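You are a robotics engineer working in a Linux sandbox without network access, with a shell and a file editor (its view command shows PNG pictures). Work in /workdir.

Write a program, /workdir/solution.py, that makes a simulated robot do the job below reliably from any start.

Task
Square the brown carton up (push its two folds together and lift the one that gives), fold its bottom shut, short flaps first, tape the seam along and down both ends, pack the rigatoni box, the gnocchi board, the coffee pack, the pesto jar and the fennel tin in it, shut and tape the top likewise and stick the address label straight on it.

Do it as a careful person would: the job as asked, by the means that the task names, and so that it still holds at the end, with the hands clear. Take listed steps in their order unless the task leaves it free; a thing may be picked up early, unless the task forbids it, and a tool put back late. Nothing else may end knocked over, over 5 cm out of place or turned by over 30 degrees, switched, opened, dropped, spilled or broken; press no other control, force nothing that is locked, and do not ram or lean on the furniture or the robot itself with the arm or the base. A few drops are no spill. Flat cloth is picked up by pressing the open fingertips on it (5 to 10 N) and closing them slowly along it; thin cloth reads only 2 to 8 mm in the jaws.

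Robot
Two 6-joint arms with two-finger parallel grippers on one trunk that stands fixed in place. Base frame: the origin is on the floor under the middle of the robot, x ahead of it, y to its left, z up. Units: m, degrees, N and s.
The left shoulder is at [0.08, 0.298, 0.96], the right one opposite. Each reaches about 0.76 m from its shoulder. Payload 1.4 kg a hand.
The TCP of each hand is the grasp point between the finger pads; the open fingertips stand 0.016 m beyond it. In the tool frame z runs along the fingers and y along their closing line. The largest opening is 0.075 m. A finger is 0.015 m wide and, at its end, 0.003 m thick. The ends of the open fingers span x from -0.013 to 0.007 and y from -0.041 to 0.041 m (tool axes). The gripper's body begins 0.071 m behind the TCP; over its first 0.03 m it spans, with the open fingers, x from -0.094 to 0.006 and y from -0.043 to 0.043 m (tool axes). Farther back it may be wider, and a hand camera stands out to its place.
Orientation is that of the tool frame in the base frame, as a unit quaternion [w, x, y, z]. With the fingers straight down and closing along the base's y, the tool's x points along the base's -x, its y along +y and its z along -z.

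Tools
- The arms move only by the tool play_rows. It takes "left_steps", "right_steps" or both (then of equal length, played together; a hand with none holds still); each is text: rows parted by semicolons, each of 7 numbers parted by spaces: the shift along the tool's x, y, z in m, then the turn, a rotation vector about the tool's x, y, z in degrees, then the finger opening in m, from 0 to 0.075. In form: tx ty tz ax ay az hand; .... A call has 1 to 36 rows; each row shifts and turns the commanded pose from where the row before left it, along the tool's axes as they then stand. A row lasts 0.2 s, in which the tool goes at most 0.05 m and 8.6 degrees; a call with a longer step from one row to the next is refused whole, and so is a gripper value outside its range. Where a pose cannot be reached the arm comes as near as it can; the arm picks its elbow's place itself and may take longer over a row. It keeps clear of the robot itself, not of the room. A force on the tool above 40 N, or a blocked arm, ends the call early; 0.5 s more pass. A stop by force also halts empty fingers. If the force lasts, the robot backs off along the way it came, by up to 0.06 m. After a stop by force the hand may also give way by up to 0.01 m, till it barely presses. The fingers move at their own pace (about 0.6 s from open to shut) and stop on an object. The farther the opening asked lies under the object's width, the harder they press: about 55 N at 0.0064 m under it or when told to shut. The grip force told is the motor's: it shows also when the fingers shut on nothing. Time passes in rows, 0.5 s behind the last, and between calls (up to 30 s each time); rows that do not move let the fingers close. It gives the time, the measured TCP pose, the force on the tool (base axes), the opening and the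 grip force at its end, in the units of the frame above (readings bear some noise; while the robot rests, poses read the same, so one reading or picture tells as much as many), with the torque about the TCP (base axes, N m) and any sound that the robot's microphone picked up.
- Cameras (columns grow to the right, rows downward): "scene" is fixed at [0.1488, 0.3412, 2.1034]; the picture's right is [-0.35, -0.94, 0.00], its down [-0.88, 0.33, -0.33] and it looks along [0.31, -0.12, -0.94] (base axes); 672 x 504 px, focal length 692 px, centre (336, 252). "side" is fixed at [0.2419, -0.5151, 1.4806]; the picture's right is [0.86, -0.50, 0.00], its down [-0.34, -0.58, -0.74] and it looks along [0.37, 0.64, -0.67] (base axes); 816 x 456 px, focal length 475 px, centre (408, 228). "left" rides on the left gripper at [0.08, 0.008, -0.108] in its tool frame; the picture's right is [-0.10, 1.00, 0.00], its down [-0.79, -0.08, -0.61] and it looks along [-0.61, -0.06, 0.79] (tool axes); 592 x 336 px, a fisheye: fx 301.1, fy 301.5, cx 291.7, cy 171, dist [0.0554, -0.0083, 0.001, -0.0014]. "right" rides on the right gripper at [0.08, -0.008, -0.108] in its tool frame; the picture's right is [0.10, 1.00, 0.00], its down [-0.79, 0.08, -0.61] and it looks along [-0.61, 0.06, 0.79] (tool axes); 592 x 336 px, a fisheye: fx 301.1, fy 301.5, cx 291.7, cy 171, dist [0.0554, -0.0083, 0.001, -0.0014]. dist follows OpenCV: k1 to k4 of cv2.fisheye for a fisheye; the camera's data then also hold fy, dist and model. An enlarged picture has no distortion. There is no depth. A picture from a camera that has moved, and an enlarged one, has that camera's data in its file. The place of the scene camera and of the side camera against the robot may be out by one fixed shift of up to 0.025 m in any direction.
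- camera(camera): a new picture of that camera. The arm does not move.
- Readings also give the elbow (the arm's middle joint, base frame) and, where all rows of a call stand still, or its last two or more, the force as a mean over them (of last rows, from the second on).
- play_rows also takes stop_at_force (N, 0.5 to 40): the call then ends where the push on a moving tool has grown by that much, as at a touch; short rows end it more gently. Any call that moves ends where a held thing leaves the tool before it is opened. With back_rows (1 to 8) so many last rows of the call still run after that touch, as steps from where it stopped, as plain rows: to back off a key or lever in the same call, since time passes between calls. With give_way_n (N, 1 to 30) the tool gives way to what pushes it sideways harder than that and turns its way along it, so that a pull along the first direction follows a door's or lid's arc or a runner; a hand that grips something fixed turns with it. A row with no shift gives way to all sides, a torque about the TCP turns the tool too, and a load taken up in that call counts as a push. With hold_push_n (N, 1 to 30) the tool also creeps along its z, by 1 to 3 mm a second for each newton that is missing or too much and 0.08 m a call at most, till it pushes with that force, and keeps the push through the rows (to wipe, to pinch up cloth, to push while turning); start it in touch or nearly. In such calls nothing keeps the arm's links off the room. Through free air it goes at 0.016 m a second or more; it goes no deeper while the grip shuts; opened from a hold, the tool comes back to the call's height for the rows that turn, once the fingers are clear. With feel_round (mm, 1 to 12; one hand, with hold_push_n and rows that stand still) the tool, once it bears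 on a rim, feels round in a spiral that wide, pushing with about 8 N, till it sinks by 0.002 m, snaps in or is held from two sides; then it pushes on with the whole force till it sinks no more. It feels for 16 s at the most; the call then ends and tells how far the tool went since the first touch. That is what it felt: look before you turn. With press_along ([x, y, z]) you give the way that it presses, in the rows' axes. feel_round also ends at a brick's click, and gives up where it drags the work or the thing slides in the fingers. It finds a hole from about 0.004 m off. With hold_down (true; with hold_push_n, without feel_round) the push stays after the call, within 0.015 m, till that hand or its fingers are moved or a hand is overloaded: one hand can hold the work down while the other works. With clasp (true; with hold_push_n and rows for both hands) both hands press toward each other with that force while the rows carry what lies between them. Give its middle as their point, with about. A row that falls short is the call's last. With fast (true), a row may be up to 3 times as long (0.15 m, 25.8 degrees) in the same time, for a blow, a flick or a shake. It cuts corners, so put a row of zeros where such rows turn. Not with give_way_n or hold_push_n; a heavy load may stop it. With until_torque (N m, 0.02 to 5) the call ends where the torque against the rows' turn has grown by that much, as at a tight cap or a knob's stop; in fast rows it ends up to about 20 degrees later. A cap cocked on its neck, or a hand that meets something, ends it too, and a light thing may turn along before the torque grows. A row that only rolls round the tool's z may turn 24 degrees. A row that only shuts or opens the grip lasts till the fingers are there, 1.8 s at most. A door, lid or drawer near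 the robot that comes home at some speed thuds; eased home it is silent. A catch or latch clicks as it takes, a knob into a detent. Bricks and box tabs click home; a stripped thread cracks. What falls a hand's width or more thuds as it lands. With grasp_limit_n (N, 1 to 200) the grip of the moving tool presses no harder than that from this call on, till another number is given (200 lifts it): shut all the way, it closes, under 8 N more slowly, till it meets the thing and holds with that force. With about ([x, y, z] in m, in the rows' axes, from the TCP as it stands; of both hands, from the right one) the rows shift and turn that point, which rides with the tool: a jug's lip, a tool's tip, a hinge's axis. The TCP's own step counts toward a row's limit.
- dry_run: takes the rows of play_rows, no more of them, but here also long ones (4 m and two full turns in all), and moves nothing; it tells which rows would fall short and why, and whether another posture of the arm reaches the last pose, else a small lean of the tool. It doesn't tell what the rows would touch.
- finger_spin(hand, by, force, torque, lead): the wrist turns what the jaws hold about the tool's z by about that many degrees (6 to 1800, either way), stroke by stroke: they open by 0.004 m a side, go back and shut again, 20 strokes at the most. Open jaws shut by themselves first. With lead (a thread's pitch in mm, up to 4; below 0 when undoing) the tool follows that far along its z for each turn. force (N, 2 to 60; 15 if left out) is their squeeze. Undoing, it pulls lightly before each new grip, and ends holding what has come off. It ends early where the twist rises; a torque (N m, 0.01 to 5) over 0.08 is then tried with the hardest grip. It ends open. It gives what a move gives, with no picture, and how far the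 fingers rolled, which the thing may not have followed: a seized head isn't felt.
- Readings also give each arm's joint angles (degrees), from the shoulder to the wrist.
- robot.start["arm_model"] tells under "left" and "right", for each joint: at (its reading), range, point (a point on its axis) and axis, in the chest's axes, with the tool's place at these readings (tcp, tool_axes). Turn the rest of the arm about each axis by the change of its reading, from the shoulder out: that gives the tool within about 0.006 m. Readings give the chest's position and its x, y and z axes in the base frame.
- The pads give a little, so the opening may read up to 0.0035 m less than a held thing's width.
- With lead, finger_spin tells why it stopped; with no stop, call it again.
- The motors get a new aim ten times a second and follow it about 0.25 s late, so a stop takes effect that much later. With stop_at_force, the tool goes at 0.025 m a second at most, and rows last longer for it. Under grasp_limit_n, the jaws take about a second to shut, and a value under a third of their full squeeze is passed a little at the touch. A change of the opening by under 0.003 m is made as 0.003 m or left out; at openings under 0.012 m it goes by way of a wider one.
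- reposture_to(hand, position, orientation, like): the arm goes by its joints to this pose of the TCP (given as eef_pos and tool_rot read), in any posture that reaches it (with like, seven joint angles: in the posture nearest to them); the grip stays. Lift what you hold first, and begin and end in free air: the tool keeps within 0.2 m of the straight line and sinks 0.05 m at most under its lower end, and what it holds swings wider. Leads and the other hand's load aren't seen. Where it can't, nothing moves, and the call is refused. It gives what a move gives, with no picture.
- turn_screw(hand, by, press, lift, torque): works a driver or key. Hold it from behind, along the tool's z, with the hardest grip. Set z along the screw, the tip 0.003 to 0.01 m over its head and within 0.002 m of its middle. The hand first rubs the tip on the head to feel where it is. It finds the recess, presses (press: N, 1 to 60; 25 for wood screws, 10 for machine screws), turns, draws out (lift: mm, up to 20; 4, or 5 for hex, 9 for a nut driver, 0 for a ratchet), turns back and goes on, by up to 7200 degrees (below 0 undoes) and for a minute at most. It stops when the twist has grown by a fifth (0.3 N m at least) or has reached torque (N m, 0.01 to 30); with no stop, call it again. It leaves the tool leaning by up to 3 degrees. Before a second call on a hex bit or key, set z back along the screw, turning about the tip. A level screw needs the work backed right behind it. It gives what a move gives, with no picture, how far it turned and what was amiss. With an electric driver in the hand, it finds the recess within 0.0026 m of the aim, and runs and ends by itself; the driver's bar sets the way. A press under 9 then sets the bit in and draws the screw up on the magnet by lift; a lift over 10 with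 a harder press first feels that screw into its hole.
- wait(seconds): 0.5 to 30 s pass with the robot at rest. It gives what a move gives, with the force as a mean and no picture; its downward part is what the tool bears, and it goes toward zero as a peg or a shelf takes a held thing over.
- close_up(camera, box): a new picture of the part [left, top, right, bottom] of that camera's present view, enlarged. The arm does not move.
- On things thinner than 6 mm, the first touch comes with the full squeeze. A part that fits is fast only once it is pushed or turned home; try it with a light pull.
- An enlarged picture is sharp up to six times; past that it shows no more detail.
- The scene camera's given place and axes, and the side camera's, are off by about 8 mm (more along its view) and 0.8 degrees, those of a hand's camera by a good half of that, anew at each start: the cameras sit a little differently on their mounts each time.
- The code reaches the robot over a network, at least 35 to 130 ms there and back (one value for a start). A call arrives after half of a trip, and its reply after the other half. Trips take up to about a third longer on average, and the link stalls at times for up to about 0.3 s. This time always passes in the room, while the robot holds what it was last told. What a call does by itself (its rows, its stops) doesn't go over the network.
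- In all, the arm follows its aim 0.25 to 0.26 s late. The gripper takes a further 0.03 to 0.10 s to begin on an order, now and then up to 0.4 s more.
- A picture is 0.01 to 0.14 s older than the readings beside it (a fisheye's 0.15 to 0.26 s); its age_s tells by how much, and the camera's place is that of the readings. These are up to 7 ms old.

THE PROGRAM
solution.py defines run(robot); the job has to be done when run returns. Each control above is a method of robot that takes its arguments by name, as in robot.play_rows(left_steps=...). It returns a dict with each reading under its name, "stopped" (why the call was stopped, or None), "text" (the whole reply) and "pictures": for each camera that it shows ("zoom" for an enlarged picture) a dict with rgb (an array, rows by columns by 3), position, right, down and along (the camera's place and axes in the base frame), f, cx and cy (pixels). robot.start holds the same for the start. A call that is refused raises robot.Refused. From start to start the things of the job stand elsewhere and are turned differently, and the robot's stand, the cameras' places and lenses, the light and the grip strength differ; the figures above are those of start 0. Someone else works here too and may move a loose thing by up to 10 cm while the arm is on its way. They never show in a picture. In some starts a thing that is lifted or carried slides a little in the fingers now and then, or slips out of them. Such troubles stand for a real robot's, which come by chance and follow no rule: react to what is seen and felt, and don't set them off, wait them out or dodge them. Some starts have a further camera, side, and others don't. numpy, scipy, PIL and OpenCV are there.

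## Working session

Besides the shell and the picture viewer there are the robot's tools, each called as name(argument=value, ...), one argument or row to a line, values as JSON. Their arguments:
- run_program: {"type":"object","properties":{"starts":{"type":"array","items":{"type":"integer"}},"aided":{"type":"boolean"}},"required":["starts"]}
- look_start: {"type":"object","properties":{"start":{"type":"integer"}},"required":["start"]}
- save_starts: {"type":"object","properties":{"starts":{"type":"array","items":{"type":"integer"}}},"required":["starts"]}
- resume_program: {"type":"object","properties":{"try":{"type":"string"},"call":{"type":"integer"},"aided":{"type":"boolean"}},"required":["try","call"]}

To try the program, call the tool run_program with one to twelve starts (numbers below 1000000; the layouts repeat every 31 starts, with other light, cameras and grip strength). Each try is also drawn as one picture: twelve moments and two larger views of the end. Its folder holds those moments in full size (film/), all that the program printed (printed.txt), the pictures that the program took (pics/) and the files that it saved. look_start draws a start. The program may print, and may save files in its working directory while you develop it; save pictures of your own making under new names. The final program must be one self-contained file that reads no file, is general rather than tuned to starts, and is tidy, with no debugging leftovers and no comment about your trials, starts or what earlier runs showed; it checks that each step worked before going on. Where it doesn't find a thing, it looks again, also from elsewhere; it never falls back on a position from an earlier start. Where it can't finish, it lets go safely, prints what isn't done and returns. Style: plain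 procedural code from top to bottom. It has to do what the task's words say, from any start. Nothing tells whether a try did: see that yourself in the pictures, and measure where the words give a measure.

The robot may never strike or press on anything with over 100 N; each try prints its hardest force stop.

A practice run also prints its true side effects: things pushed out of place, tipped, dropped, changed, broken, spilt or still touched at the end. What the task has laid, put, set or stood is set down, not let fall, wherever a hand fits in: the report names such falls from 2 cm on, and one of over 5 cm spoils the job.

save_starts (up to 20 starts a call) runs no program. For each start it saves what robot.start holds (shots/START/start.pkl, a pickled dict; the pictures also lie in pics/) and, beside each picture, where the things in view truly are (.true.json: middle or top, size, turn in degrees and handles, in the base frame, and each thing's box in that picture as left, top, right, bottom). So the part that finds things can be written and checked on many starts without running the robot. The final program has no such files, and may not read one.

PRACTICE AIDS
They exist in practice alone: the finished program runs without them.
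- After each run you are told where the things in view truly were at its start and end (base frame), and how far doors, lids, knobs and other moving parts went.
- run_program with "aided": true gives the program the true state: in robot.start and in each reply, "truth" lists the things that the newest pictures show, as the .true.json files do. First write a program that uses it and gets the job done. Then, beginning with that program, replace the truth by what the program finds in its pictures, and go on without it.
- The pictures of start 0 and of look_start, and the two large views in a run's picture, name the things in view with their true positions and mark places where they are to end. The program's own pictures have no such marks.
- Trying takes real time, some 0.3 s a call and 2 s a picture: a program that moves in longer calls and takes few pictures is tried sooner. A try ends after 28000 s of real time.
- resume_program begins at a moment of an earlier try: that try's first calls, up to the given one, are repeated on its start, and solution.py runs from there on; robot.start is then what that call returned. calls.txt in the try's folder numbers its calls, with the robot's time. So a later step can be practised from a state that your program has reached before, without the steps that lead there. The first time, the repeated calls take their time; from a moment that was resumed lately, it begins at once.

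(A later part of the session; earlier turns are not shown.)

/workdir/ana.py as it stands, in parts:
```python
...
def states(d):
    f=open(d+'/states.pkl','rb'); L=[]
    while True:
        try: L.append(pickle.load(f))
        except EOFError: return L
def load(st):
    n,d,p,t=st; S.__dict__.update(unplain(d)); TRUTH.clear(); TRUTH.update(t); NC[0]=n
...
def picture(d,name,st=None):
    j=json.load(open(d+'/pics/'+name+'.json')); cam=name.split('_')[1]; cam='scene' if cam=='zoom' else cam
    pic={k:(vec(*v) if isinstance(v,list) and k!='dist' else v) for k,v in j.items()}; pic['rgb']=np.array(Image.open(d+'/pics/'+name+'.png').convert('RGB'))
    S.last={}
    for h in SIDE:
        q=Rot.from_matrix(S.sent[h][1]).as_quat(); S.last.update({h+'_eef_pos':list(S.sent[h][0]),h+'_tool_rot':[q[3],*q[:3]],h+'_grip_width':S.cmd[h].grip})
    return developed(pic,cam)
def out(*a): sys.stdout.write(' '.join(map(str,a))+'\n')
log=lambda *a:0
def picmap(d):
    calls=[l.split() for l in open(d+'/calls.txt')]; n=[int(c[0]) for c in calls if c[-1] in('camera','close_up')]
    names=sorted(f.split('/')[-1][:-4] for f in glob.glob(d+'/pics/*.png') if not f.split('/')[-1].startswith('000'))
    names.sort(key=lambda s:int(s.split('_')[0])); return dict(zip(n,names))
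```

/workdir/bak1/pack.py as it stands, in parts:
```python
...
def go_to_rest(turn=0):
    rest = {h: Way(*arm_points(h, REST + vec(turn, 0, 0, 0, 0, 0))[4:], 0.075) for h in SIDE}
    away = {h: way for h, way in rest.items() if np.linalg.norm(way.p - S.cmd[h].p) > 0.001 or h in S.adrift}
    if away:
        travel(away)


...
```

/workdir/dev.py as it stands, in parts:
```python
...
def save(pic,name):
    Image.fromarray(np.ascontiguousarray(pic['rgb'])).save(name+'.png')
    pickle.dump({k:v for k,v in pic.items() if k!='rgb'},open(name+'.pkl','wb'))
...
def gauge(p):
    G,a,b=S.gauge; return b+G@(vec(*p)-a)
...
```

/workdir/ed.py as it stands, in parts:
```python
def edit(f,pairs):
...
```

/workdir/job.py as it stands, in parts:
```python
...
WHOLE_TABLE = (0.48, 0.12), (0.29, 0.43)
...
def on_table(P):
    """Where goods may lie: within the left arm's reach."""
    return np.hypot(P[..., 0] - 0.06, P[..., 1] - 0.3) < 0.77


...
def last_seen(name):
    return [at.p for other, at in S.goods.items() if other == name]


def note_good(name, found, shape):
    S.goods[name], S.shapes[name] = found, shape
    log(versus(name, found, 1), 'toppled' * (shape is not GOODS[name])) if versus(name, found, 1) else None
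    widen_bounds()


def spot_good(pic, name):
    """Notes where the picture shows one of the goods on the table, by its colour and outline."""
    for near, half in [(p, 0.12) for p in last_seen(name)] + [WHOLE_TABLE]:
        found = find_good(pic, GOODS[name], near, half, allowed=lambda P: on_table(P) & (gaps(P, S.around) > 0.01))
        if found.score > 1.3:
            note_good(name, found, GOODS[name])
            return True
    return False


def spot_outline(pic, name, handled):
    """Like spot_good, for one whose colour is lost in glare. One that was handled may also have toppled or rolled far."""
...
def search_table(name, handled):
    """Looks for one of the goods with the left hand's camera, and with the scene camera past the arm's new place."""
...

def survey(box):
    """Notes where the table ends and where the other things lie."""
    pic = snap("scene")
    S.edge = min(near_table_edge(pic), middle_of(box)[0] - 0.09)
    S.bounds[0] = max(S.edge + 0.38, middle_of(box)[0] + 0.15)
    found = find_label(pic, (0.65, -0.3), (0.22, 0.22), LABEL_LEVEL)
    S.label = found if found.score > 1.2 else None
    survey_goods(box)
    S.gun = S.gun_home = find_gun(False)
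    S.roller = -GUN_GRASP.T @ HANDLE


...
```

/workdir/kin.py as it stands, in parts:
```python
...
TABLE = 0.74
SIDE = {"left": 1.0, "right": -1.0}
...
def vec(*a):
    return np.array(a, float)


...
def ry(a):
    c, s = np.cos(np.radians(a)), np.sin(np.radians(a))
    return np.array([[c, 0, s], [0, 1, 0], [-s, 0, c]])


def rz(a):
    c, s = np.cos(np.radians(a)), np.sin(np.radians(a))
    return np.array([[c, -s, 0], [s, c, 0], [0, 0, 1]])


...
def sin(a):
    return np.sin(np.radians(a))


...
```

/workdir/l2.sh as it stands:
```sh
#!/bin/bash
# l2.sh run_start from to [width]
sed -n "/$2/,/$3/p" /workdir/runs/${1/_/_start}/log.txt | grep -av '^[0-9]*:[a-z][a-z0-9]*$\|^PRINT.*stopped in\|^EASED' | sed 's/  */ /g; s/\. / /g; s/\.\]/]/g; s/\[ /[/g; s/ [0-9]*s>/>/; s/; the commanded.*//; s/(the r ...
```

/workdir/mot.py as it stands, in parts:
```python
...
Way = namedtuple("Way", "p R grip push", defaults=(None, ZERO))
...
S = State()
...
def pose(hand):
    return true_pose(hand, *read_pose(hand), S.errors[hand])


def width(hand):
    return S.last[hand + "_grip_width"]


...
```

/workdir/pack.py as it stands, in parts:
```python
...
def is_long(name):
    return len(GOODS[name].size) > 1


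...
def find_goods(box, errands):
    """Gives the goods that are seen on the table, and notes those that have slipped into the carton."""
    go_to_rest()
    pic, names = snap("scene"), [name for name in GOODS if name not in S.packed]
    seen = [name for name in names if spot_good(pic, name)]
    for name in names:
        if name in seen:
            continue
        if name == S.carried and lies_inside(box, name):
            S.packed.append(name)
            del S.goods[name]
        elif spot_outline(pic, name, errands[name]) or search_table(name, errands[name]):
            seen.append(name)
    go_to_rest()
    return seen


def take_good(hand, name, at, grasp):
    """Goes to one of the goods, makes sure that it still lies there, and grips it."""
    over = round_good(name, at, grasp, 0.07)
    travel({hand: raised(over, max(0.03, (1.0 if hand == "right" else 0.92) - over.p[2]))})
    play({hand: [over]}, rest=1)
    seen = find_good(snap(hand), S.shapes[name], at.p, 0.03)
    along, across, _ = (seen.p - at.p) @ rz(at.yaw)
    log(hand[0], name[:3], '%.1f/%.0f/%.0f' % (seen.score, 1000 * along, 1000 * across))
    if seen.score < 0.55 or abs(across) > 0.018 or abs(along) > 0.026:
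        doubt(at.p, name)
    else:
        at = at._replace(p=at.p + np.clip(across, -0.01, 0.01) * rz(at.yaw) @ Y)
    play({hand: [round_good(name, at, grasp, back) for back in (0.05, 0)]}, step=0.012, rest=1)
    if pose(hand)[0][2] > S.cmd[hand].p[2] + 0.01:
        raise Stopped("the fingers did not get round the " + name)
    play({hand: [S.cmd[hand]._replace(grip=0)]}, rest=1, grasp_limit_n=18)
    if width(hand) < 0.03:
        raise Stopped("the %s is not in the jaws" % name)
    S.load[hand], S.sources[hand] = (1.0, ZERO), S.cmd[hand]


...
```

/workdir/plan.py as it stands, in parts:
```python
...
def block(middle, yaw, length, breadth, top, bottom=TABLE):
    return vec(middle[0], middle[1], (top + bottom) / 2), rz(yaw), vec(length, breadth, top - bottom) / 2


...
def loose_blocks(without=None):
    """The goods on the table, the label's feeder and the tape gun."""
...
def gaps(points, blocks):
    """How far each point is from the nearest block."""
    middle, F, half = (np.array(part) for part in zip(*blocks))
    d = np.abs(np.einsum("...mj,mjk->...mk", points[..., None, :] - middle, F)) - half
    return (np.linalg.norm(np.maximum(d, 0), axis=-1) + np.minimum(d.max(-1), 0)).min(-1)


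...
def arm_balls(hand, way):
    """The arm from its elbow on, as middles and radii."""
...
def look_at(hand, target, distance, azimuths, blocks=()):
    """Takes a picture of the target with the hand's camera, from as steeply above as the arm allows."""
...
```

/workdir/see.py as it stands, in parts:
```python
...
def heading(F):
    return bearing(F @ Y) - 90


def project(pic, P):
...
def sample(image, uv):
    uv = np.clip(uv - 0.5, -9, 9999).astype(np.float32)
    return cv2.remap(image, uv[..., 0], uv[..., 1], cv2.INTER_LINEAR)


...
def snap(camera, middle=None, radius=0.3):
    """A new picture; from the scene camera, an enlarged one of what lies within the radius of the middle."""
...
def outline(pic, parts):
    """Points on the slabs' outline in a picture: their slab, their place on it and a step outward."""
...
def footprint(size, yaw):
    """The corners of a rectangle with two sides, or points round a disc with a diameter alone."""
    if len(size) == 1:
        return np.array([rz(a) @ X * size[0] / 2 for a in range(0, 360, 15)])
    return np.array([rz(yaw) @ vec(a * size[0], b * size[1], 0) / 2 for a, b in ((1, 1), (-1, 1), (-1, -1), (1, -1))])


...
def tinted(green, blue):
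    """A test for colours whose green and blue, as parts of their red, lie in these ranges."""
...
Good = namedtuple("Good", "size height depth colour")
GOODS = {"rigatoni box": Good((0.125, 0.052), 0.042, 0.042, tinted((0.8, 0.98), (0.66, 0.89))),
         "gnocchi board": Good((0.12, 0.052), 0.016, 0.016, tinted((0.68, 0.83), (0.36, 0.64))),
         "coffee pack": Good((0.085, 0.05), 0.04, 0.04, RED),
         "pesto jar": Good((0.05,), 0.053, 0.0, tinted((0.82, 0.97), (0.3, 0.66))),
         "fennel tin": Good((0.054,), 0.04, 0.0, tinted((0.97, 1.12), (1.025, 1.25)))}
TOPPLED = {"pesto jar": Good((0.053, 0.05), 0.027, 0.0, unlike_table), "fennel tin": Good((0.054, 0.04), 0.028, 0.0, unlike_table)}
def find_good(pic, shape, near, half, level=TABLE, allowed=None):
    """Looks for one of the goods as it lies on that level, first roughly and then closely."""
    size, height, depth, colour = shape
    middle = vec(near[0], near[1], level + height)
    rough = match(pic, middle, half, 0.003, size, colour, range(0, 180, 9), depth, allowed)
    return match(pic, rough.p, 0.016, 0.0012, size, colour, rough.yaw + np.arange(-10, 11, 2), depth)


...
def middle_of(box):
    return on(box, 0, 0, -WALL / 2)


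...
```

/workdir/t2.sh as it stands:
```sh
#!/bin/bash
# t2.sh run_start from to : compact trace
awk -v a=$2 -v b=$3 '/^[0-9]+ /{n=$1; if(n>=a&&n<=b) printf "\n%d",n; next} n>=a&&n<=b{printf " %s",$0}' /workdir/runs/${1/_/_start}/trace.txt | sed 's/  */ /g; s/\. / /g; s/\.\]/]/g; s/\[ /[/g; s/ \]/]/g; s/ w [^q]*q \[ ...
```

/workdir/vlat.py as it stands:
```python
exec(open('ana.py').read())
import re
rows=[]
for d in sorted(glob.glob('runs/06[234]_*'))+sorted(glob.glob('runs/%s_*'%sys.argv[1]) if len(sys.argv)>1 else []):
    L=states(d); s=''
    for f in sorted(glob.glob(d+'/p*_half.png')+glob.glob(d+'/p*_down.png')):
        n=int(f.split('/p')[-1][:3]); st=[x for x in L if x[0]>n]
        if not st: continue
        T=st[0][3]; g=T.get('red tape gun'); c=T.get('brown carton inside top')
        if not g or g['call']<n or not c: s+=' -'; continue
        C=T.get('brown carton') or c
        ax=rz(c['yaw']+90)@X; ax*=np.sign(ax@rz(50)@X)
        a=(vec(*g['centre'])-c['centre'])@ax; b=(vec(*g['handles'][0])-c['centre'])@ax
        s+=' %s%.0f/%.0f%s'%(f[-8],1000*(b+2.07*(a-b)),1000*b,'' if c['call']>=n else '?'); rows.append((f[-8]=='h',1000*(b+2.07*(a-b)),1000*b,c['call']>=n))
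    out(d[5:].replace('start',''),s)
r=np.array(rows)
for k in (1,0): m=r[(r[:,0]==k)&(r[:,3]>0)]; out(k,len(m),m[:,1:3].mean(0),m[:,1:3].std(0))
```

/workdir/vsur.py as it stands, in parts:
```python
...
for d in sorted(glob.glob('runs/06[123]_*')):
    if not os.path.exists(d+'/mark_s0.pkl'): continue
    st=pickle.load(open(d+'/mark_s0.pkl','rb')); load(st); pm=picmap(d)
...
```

View /workdir/v/m.png

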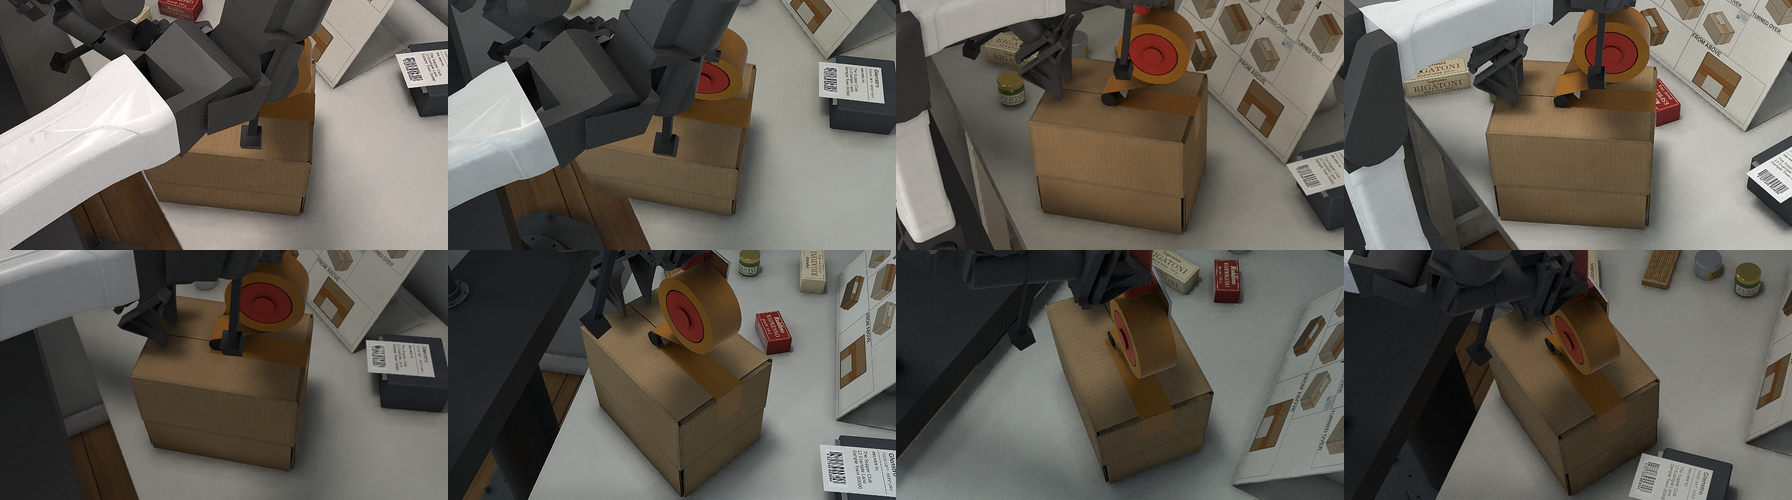

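```bash
cd /workdir && export OMP_NUM_THREADS=1 OPENBLAS_NUM_THREADS=1 && sed -i "s/brown carton inside top/brown carton inside/" vlat.py && python3 vlat.py; ./t2.sh 064_76 157 160 260;  ./t2.sh 064_76 172 178 260; grep -a 'held thing' runs/06[234]_*/log.txt | grep -av PRINT | cut -c6-90
```

```text
157 r [.544 -.447 .75] e [-1 5 5] ff [0 0 0] F [0 1 5]
158 r [.575 -.483 .75] e [-1 2 2] ff [0 0 0] F [-7 6 1]
159 r [.744 -.388 .819] e [7 5 20] ff [0 0 0] F [1 -1 0] !! stopped in row 6 (right hand): the held thing left the tool; the commanded pose is now the measured one ['stopped in row 6 (right hand): the held thing left the tool; the commanded pose is now the mea
173 r [.591 -.488 .89] e [-2 2 -3] ff [0 0 0] F [0 0 -1]
175 r [.582 -.495 .75] e [0 0 0] ff [0 0 0] F [3 -2 0]
176 r [.582 -.495 .75] e [-1 2 1] ff [0 0 0] F [-8 5 2]
177 r [.749 -.397 .819] e [-1 1 -1] ff [0 0 0] F [-6 4 -5]
178 r [.758 -.39 1.009] e [-1 2 -1] ff [0 0 0] F [10 -6 -3]
062_start58/log.txt:!! 195 stopped in row 11 (right hand): the held thing left the to
062_start60/log.txt:!! 518 stopped in row 20 (right hand): the held thing left the to
063_start69/log.txt:!! 176 stopped in row 6 (right hand): the held thing left the too
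063_start74/log.txt:!! 284 stopped in row 4 (left hand): the held thing left the tool
064_start76/log.txt:!! 159 stopped in row 6 (right hand): the held thing left the too
064_start76/log.txt:!! 429 stopped in row 8 (right hand): the held thing left the too
064_start89/log.txt:!! 184 stopped in row 17 (right hand): the held thing left the toTraceback (most recent call last):
  File "/workdir/vlat.py", line 13, in <module>
    a=(vec(*g['centre'])-c['centre'])@ax; b=(vec(*g['handles'][0])-c['centre'])@ax
                         ~^^^^^^^^^^
KeyError: 'centre'
```

```bash
cd /workdir && export OMP_NUM_THREADS=1 OPENBLAS_NUM_THREADS=1 && sed -i "s/c\['centre'\]/c['top']/g" vlat.py && python3 vlat.py; ./l2.sh 062_58 '<turn0' '<s4' 700;  ./l2.sh 062_60 '<turn1' '<s8' 700; ./l2.sh 063_69 '<turn0' '<s4' 700; ./l2.sh 064_76 '<s5' '<s6' 900
```

```text
062_33  h3/-0 d1/0 h1/-3 d2/0
062_49  h6/4 d4/1 h4/1 d6/5
062_50 
062_51  h4/4 d7/2 h6/2 d7/2
062_52  h5/5 d6/10 h6/7 d9/9
062_54  h-0/-2 d-0/-4 h5/-5 d4/-2
062_55 
062_56  h6/2 d3/-1 h3/1 d2/0
062_57  h12/-4 d7/-8
062_58  h98/24 d131/44 h1/-1 d2/2 h4/1 d10/4
062_60  h-1/-2 d2/0 h-1/-6 d6/2
062_61  h8/6 d6/4
063_62  h4/4 d1/5 h2/1 d-1/-1
063_63  h9/4 d8/3 h4/-1 d1/-5
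063_65 
063_66  h2/0 d3/4 h3/-0 d2/4
063_67  h3/4 d4/4 h6/3 d5/2
063_68  h5/2 d11/20 h22/-2 d17/-0 h4/-1 d7/5
063_69  h-7/-11 d-3/-0 h-8/-13 d-1/-1 h-9/-13 d-3/-2 h-7/-13 d-2/-9 h8/-17 d13/-8
063_70  h-1/-5 d4/-4 h2/-5 d8/-1
063_71  h6/1 d4/2 h3/-0 d6/2
063_72 
063_73  h6/4 d6/5 h5/5 d7/1
063_74  h4/0 d6/-0 h7/-1 d5/2
064_65  h5/3 d6/3 h4/4 d6/-1
064_72  h-1/-5 d-1/-6 h6/2 d7/3
064_75  h4/3 d3/1
064_76  h2/-0 d4/3 h4/2 d3/3
064_77  h-0/-0 d-0/-1 h1/-0 d3/0
064_79  h4/0 d1/-4 h2/-2 d-0/-5
064_81  h9/6 d22/35 h9/5 d11/9
064_84  h9/5 d5/3 h6/2 d7/7
064_86  h4/4 d-0/1
064_89 
064_90  h0/-0 d0/-2 h3/-0 d-0/0
064_92  h5/5 d10/9 h3/-0 d-2/-2
1 63 [5.056 0.16 ] [12.67   5.755]
0 63 [6.438 2.52 ] [16.499  8.168]
<turn0 139>|gun 1.47 0.80|gun 1.40 1.49|handle 1.31 [-1 -1] 0.0 18.0|edge 118|up [-3 21 24]|on [-2 37 24]|sunk 14|over [-5 4 -16]|far wall [-22 -37 -4]|PRINT 188 the tape is not cut|!! 195 row 11 (right): the held thing left the tool|196:STOP bbf=52 fbf=52 lbf=88 rbf=88|gun 0.71 0.38|gun 1.69 0.24|gun 1.56 1.22|back [-17 -68] 22.0|gun 0.71 0.38|gun 1.49 1.36|handle 1.48 [2 -7] 0.0 0.0|gun 1.43 0.97|gun 1.42 1.51|back [11 -0] 1.0|L226 40,-13/52 g1 s0.64 off [-22 -13] [51 53]|<turn0 226>|gun 1.47 0.84|gun 1.36 1.49|handle 1.36 [-0 -1] 0.0 17.0|edge 10|up [0 20 26]|on [-2 35 22]|sunk -4|over [0 12 -18]|far wall [-1 -1 -20]|!! 270 heard: snap|cut 52 -0|gun 1.42 1.05|gun 1.40 1.50|back [15 1] 0.0
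<turn1 470>|gun 1.44 0.56|gun 1.40 1.53|handle 1.38 [5 -0] 0.0 12.0|!! 488 heard: snap, rip|edge 8|up [-1 14 28]|on [-2 31 27]|sunk -12|over [-1 10 -16]|far wall [-3 -2 -19]|!! 513 heard: snap|cut 52 -1|!! 518 row 20 (right): the held thing left the tool|519:STOP btf=90 fbf=90 ftf=90 lbf=90 ltf=90 rtf=90|gun 1.48 1.45|back [3 10] 15.0|L531 45,-11/49 s0.70|L542 46,1/-13 s0.79|marks [34 34 34] [16 14 14 15] [45 44 44 43]|<s8 546>
<turn0 168>|gun 1.53 1.13|gun 1.59 1.34|handle 1.55 [0 -3] 0.0 9.0|!! 176 row 6 (right): the held thing left the tool|177:STOP bbf=53 fbf=52 lbf=88 rbf=88|gun 1.54 1.12|back [9 -2] 7.0|L190 42,-12/48 g1 s0.69 [51 53] ERR [3 4 0]|<turn0 190>|gun 1.51 1.13|gun 1.54 1.40|handle 1.61 [-1 -5] -1.0 0.0|edge 15|up [1 10 25]|on [-3 35 25]|sunk -7|end [-5 -4 -5]|over [-2 10 -17]|!! 230 heard: snap, rip|far wall [-4 -3 -19]|!! 235 heard: snap|cut 52 -2|gun 1.57 1.13|back [1 2] 4.0|L249 42,-12/48 s0.73 ERR [2 4 0]|L260 45,-8/2 s0.75|marks [1 1 7] [1 7 16 17] [19 18 18 18]|L275 42,-12/48 s0.74 ERR [4 3 0]|<turn0 275>|gun 1.54 1.13|gun 1.62 1.28|handle 1.61 [2 -2] 0.0 3.0|edge 21|up [2 4 27]|on [0 29 27]
<s5 313>|l rig 1.5/-0/1|fen 1.49 e[-6 6] -49 |r rig 1.2/-4/-2|in [-2 2 -2]|fen 1.47 e[-5 7] -49 |l pes 0.6/-47/20|PRINT 347 the pesto jar moved|fen 1.50 e[-5 7] -49 |l pes 1.7/-5/-3|fen 1.50 e[-5 7] -49 |r pes 1.7/0/-6|in [-3 1 -3]|fen 1.49 e[-5 7] -49 |l fen 1.0/-7/2|r fen 1.6/0/-2|in [-0 -0 -1]|l cof 1.5/-3/-4|r cof 1.2/-2/-2|!! 429 row 8 (right): the held thing left the tool|430:STOP bbf=90 fbf=90 lbf=90|l cof 1.6/1/3|r cof 1.3/-3/-2|in [2 -1 3]|l gno 1.5/-9/-3|r gno 1.2/-3/-1|in [-0 0 0]|L495 46,-19/1 s0.67|<s6 495>
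```

```bash
cd /workdir && export OMP_NUM_THREADS=1 OPENBLAS_NUM_THREADS=1 && cat > vcol.py <<'E'
exec(open('ana.py').read())
import re
W=tinted((0.8,0.99),(0.66,0.925))
for d in sorted(glob.glob('runs/06[234]_*')):
    L=states(d); M=picmap(d); s0=pickle.load(open(d+'/mark_s0.pkl','rb')); n=min(k for k,v in M.items() if v.endswith('scene') and k>46)
    load(s0); S.errors['scene']=S.errors['scene']; pic=picture(d,M[n]); s=''
    for name,g in GOODS.items():
        t=TRUTH.get(name)
        if not t: s+=' %s ?'%name[:3]; continue
        p=gauge(t['centre']); f=find_good(pic,g,p,0.015)
        if name[0]=='r':
            P=f.p+np.array([[x,y,0] for x in np.linspace(-.05,.05,15) for y in np.linspace(-.018,.018,7)])@rz(f.yaw).T
            c=sample(pic['rgb'],project(pic,P)[None])[0]; c=np.median(c/c[:,:1],0)
            w=g._replace(colour=W); far=lambda P:on_table(P)&(np.linalg.norm((P-p)[...,:2],axis=-1)>0.08)&(gaps(P,S.around)>0.01)
            s+=' rig %.2f>%.2f (%.2f %.2f) false %.2f>%.2f'%(f.score,find_good(pic,w,p,0.015).score,*c[1:],find_good(pic,g,*WHOLE_TABLE,allowed=far).score,find_good(pic,w,*WHOLE_TABLE,allowed=far).score)
        elif f.score<1.45: s+=' %s %.2f'%(name[:3],f.score)
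    out(d[5:].replace('start',''),s)
E
python3 vcol.py
```

```text
Traceback (most recent call last):
  File "/workdir/vcol.py", line 15, in <module>
    s+=' rig %.2f>%.2f (%.2f %.2f) false %.2f>%.2f'%(f.score,find_good(pic,w,p,0.015).score,*c[1:],find_good(pic,g,*WHOLE_TABLE,allowed=far).score,find_good(pic,w,*WHOLE_TABLE,allowed=far).score)
                                                                                                   ~~~~~~~~~^^^^^^^^^^^^^^^^^^^^^^^^^^^^^^^^
  File "<string>", line 656, in find_good
  File "<string>", line 607, in match
  File "/workdir/vcol.py", line 14, in <lambda>
    w=g._replace(colour=W); far=lambda P:on_table(P)&(np.linalg.norm((P-p)[...,:2],axis=-1)>0.08)&(gaps(P,S.around)>0.01)
                                                                                                   ~~~~^^^^^^^^^^^^
  File "<string>", line 768, in gaps
ValueError: not enough values to unpack (expected 3, got 0)
```

```bash
cd /workdir && export OMP_NUM_THREADS=1 OPENBLAS_NUM_THREADS=1 && sed -i "s/load(s0); S.errors\['scene'\]=S.errors\['scene'\];/load(s0); S.around=[block(middle_of(S.box), heading(S.box.F), 0.28, 0.41, 0.8)];/" vcol.py && python3 vcol.py
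```

```text
062_33  rig 1.61>1.58 (0.92 0.81) false 0.76>0.76
062_49  rig 1.67>1.67 (0.92 0.81) false 0.71>0.71
062_50  rig 1.62>1.58 (0.92 0.80) false 0.76>0.70
062_51  rig 1.64>1.54 (0.92 0.80) false 0.65>0.64
062_52  rig 1.48>1.46 (0.94 0.84) false 0.84>0.84 gno 1.39
062_54  rig 1.58>1.58 (0.92 0.80) false 0.69>0.69
062_55  rig 1.68>1.62 (0.94 0.81) false 0.69>0.70 gno 1.40
062_56  rig 1.43>1.46 (0.93 0.80) false 0.98>0.98
062_57  rig 1.50>1.62 (0.95 0.86) false 0.76>0.75
062_58  rig 1.18>1.19 (0.94 0.82) false 0.70>0.71
062_60  rig 1.51>1.47 (0.93 0.81) false 0.76>0.74 fen 1.43
062_61  rig 1.79>1.74 (0.93 0.84) false 0.80>0.77
063_62  rig 1.76>1.72 (0.94 0.83) false 0.70>0.66
063_63  rig 1.67>1.70 (0.92 0.81) false 1.15>1.13
063_65  rig 1.79>1.76 (0.94 0.81) false 1.29>1.30
063_66  rig 1.57>1.55 (0.91 0.80) false 0.69>0.78
063_67  rig 1.49>1.48 (0.93 0.82) false 0.66>0.66
063_68  rig 1.75>1.68 (0.92 0.81) false 0.73>0.73
063_69  rig 1.55>1.52 (0.92 0.80) false 0.66>0.67
063_70  rig 1.57>1.60 (0.94 0.82) false 0.76>0.76
063_71  rig 1.58>1.52 (0.92 0.80) false 0.96>1.10
063_72  rig 1.44>1.59 (0.94 0.85) false 1.19>1.05 cof 0.77
063_73  rig 1.51>1.51 (0.93 0.79) false 0.67>0.67
063_74  rig 1.66>1.63 (0.93 0.81) false 0.85>0.84
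064_65  rig 1.79>1.76 (0.94 0.81) false 1.29>1.30
064_72  rig 1.43>1.57 (0.95 0.85) false 1.20>1.02 cof 0.78
064_75  rig 1.07>1.39 (0.95 0.91) false 0.91>0.93
064_76  rig 1.58>1.71 (0.94 0.85) false 0.84>0.81
064_77  rig 1.70>1.69 (0.92 0.81) false 0.69>0.68 fen 1.45
064_79  rig 1.78>1.74 (0.92 0.81) false 0.77>0.77 cof 0.87
064_81  rig 1.73>1.68 (0.92 0.80) false 0.69>0.70 gno 1.29
064_84  rig 1.55>1.53 (0.91 0.80) false 0.77>0.78
064_86  rig 1.44>1.45 (0.93 0.82) false 0.88>0.94 gno 0.40
064_89  rig 1.07>1.07 (0.94 0.81) false 0.94>1.04
064_90  rig 1.62>1.63 (0.92 0.81) false 0.83>0.83
064_92  rig 1.61>1.65 (0.94 0.82) false 0.63>0.64
```

```bash
cd /workdir && export OMP_NUM_THREADS=1 OPENBLAS_NUM_THREADS=1 && cat ed.py && python3 - <<'E'
from ed import edit
edit('see.py',[('tinted((0.8, 0.98), (0.66, 0.89))','tinted((0.8, 0.99), (0.66, 0.92))')])
edit('job.py',[(('def spot_good(pic, name):','def survey(box):'),'''def table_picture():
    """A picture from the scene camera in which the arms are blacked out."""
    pic = snap("scene")
    for hand in SIDE:
        points, radii = arm_balls(hand, Way(*pose(hand), width(hand)))
        upper_arm = np.linspace(points[-1], vec(0.07, 0.3 * SIDE[hand], 0.96), 6)
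        for point, radius in zip([*points, *upper_arm], [*radii, *[0.04] * 6]):
            size = (radius + 0.012) * pic["f"] / np.linalg.norm(point - pic["position"])
            cv2.circle(pic["rgb"], project(pic, point).astype(int).tolist(), int(size), (0, 0, 0), -1)
    return pic


def free_places(name, gap):
    """A test for places on the table that are so far from all else."""
    return lambda P: on_table(P) & (gaps(P, S.around + loose_blocks(name)) > gap) & (P[..., 0] > S.edge + gap - 0.02)


def spot_good(pic, name):
    """Notes where the picture shows one of the goods on the table, by its colour and outline."""
    for near, half in [(p, 0.12) for p in last_seen(name)] + [WHOLE_TABLE]:
        found = find_good(pic, GOODS[name], near, half, allowed=free_places(name, 0.005))
        if found.score > 1.3:
            note_good(name, found, GOODS[name])
            return True
    return False


def faint_match(pic, name, handled, near, half):
    """The best place and shape for one whose colour may be lost in glare. One that was handled may have toppled."""
    shapes = [GOODS[name], GOODS[name]._replace(colour=unlike_table)] + ([TOPPLED[name]] if handled and name in TOPPLED else [])
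    finds = [find_good(pic, shape, near, half, allowed=free_places(name, 0.02)) for shape in shapes]
    best = np.argmax([found.score for found in finds])
    return finds[best], shapes[best] if best == 2 else GOODS[name]


def seek_good(pic, name, handled):
    """Looks for one that the picture doesn't show well: with the left hand's camera, and past the arm's new place."""
    for p in last_seen(name):
        found, shape = faint_match(pic, name, handled, p, 0.008)
        if found.score > 0.9 and not handled:
            return True
    hint = faint_match(pic, name, handled, *WHOLE_TABLE)[0]
    log('seek', name[:3], '%.2f' % hint.score)
    for target in last_seen(name) + [hint.p] * (hint.score > 0.75) + [vec(x, y, TABLE) for x, y in ((0.33, 0.27), (0.5, 0.33), (0.53, 0.1))]:
        close, far = look_at("left", target, 0.36, (-60, -30, 0), S.around), table_picture()
        if spot_good(close, name) or spot_good(far, name):
            return True
        found, shape = faint_match(close, name, handled, target, 0.14)
        backing = max(faint_match(view, name, handled, found.p, 0.01)[0].score for view in (pic, far))
        log('faint %.2f %.2f' % (found.score, backing))
        if found.score > 1.25 or found.score + backing > 1.8:
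            note_good(name, found, shape)
            return True
    return False


def survey_goods(box):
    """Notes where the goods lie round the flat carton."""
    go_to_rest()
    pic, S.around = table_picture(), [block(middle_of(box), heading(box.F), 0.28, 0.41, 0.8)]
    for name in [name for name in reversed(GOODS) if not spot_good(pic, name)]:
        seek_good(pic, name, False)
    go_to_rest()


''')])
edit('pack.py',[('pic, names = snap("scene"), [name for name in GOODS if name not in S.packed]','pic, names = table_picture(), [name for name in reversed(GOODS) if name not in S.packed]'),
('elif spot_outline(pic, name, errands[name]) or search_table(name, errands[name]):','elif seek_good(pic, name, errands[name]):'),
('    if seen.score < 0.55 or abs(across) > 0.018 or abs(along) > 0.026:','    turned = is_long(name) and abs(sin(seen.yaw - at.yaw)) > 0.3\n    if seen.score < 0.55 or abs(across) > 0.018 or abs(along) > 0.026 or turned:')])
E
grep -n 'spot_outline\|search_table' *.py | grep -v '^solution' | cut -c1-100; sed -n '/^def survey(/,/^def at_left/p' job.py | head -5
cat > t.py <<'E'
exec(open('ana.py').read())
ims=[]
for d,name in (('064_start86','310_scene'),('064_start75','472_scene'),('064_start89','224_scene'),('064_start75','466_scene')):
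    d='runs/'+d; L=states(d); M=picmap(d); n=[k for k,v in M.items() if v==name][0]; load([s for s in L if s[0]<=n][-1])
    pic=picture(d,name); raw=pic['rgb'].copy(); snap=lambda *a:pic; p=table_picture()
    ims.append(np.clip(np.where(p['rgb']>0,raw,raw*vec(1.6,0.6,0.6)+vec(40,0,0)),0,255).astype(np.uint8))
Image.fromarray(np.vstack([np.hstack(ims[:2]),np.hstack(ims[2:])])).save('v/m.png')
E
python3 t.py
```

```text
def edit(f,pairs):
    s=open(f).read()
    for a,b in pairs:
        if isinstance(a,tuple):
            i=s.index(a[0]); j=s.index(a[1],i) if a[1] else len(s); s=s[:i]+b+s[j:]
        else:
            assert s.count(a)==1,(f,a,s.count(a)); s=s.replace(a,b)
    open(f,'w').write(s)
def survey(box):
    """Notes where the table ends and where the other things lie."""
    pic = snap("scene")
    S.edge = min(near_table_edge(pic), middle_of(box)[0] - 0.09)
    S.bounds[0] = max(S.edge + 0.38, middle_of(box)[0] + 0.15)
```

View /workdir/v/m.png

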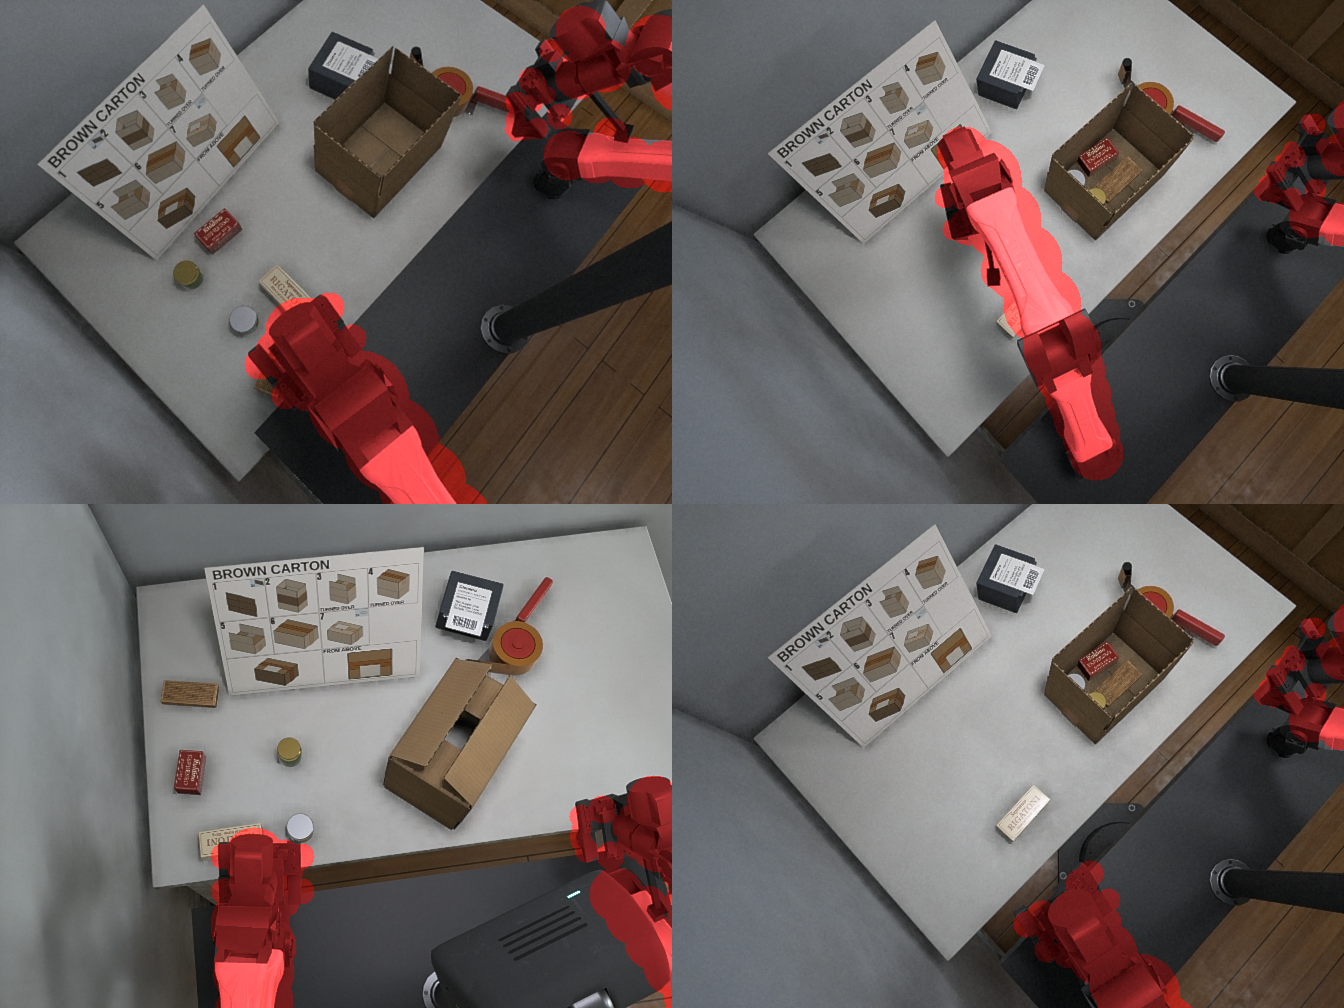

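```bash
cd /workdir && export OMP_NUM_THREADS=1 OPENBLAS_NUM_THREADS=1 && cat > t.py <<'E'
exec(open('ana.py').read())
for s in (72,75,79,86,89):
    d='runs/064_start%d'%s; L=states(d); M=picmap(d)
    for n,name in M.items():
        if not(name.endswith('left') and M.get(n+1,'').endswith('scene')) or (s==75 and 70<n<420): continue
        load([x for x in L if x[0]<=n][-1]); close=picture(d,name); far=picture(d,M[n+1]); snap=lambda *a:far; far=table_picture()
        a=close['along']; target=close['position']+0.36*(rz(0)@S.cmd['left'].R@ry(-20)@Z); r=''
        for g in GOODS:
            f,shape=faint_match(close,g,1,target,0.14); b=faint_match(far,g,1,f.p,0.01)[0].score
            true=g not in S.packed and np.linalg.norm((gauge(TRUTH[g]['centre'])-f.p)[:2])<0.025
            r+=' %s%s %.2f+%.2f'%(g[:3],'*' if true else ' ',f.score,b)
        out(s,n,target.round(2),r)
E
python3 t.py
```

```text
72 53 [0.43 0.28 0.74]  rig* 1.25+0.46 gno  0.51+0.94 cof* 1.09+1.14 pes  1.17+0.76 fen  1.27+0.68
72 56 [0.55 0.13 0.74]  rig  0.72+0.78 gno  0.80+0.88 cof  1.08+1.08 pes  0.79+0.73 fen  0.73+0.62
72 258 [0.43 0.28 0.74]  rig* 1.29+0.45 gno  0.51+0.89 cof* 1.17+1.10 pes  1.15+0.70 fen  1.35+0.69
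72 261 [0.55 0.13 0.75]  rig  0.90+0.79 gno  0.86+0.80 cof  1.06+1.08 pes  0.89+0.81 fen  1.27+1.11
72 278 [0.43 0.28 0.74]  rig  0.83+0.70 gno  0.79+0.30 cof* 1.15+1.10 pes  1.25+0.53 fen  1.35+0.68
72 281 [0.55 0.13 0.74]  rig  0.92+0.79 gno  0.88+0.81 cof  1.08+1.10 pes  0.75+0.32 fen  1.27+1.12
72 300 [0.43 0.28 0.74]  rig  0.82+0.65 gno  0.74+0.35 cof* 1.19+1.12 pes  1.20+0.55 fen  1.28+0.71
72 303 [0.55 0.13 0.74]  rig  0.89+0.80 gno  0.87+0.79 cof  1.05+1.10 pes  0.81+0.25 fen  1.24+1.10
72 320 [0.43 0.28 0.74]  rig  0.84+0.60 gno  0.76+0.31 cof* 1.17+1.10 pes  1.25+0.68 fen  1.39+0.66
72 323 [0.55 0.13 0.74]  rig  0.90+0.77 gno  0.85+0.82 cof  1.08+1.12 pes  0.86+0.84 fen  1.26+1.11
72 342 [0.43 0.28 0.74]  rig  0.80+0.62 gno  0.73+0.45 cof* 1.17+1.11 pes  1.23+0.72 fen  1.35+0.69
72 345 [0.55 0.13 0.74]  rig  0.91+0.78 gno  0.86+0.81 cof  1.06+1.09 pes  0.89+0.81 fen  1.29+1.09
72 362 [0.43 0.28 0.74]  rig  0.83+0.79 gno  0.78+0.48 cof* 1.14+1.11 pes  1.17+0.72 fen  1.32+0.70
72 365 [0.55 0.13 0.74]  rig  0.90+0.77 gno  0.86+0.82 cof  1.04+1.10 pes  0.77+0.24 fen  1.26+1.12
72 384 [0.43 0.28 0.74]  rig  0.82+0.73 gno  0.76+0.51 cof* 1.16+1.11 pes  1.22+0.71 fen  1.32+0.64
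72 387 [0.55 0.13 0.74]  rig  0.88+0.81 gno  0.90+0.83 cof  1.06+1.12 pes  0.84+0.79 fen  1.26+1.12
75 53 [0.42 0.28 0.74]  rig* 1.17+0.52 gno  0.85+0.38 cof  0.85+0.29 pes  0.88+0.00 fen  1.03+0.00
75 56 [0.55 0.13 0.74]  rig  0.29+0.04 gno  0.25+0.47 cof  0.26+0.41 pes* 1.76+1.13 fen  0.78+0.83
75 427 [0.43 0.28 0.74]  rig* 1.17+0.52 gno  0.81+0.39 cof  0.81+0.34 pes  0.84+0.00 fen  1.00+0.00
75 430 [0.55 0.13 0.74]  rig  0.81+0.44 gno  0.79+0.20 cof  0.76+0.39 pes  0.90+0.05 fen  0.87+0.02
79 53 [0.43 0.28 0.74]  rig  1.34+1.33 gno* 1.51+1.61 cof  1.30+1.21 pes* 1.54+1.72 fen  1.06+1.08
79 56 [0.56 0.12 0.74]  rig  1.34+0.94 gno  0.75+0.96 cof* 1.17+1.31 pes  1.11+0.92 fen* 1.53+1.76
86 53 [0.43 0.28 0.74]  rig* 1.18+1.04 gno  0.90+0.35 cof* 1.57+0.37 pes* 1.57+0.26 fen* 1.70+0.00
86 56 [0.55 0.13 0.74]  rig  0.34+0.02 gno  0.90+0.53 cof* 1.64+1.00 pes  1.31+0.00 fen  1.32+0.00
89 53 [0.42 0.29 0.74]  rig  0.40+0.43 gno  0.74+0.24 cof  0.79+0.32 pes* 1.71+0.58 fen* 1.66+1.70
89 56 [0.55 0.13 0.74]  rig  0.59+0.40 gno  0.88+0.67 cof  0.64+1.02 pes  0.58+1.07 fen  0.33+1.09
```

```bash
cd /workdir && export OMP_NUM_THREADS=1 OPENBLAS_NUM_THREADS=1 && cat > t.py <<'E'
exec(open('ana.py').read())
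ims=[]
for s,n in ((72,53),(72,303),(79,53),(79,56),(86,56),(75,427)):
    d='runs/064_start%d'%s; L=states(d); M=picmap(d); name=M[n]
    load([x for x in L if x[0]<=n][-1]); close=picture(d,name); im=np.clip(close['rgb'],0,255).astype(np.uint8).copy()
    target=close['position']+0.36*(S.cmd['left'].R@ry(-20)@Z)
    for g in GOODS:
        f,shape=faint_match(close,g,1,target,0.14)
        if f.score>1:
            uv=project(close,f.p+footprint(shape.size,f.yaw)).astype(np.int32); cv2.polylines(im,[uv],True,(0,0,255),1)
            cv2.putText(im,'%s %.2f'%(g[:3],f.score),tuple(map(int,uv[list(GOODS).index(g)%4])),0,0.45,(0,160,0),1)
    ims.append(im)
Image.fromarray(np.vstack([np.hstack(ims[:3]),np.hstack(ims[3:])])).save('v/m.png')
E
python3 t.py; ./l2.sh 064_72 '<s5' '<s6' 900
```

```text
<s5 254>|l rig 1.4/-2/-0|r rig 1.4/1/-4|in [0 -2 -1]|l pes 1.7/-7/5|r pes 1.7/-3/-5|in [-2 -3 -2]|l fen 1.3/1/3|r fen 1.5/-1/-3|in [-0 -4 -3]|l gno 1.3/-1/1|r cof 1.3/-2/2|in [1 -2 -0]|r gno 1.4/-1/1|in [0 -2 0]|L434 43,-17/0 s0.64|<s6 434>
```

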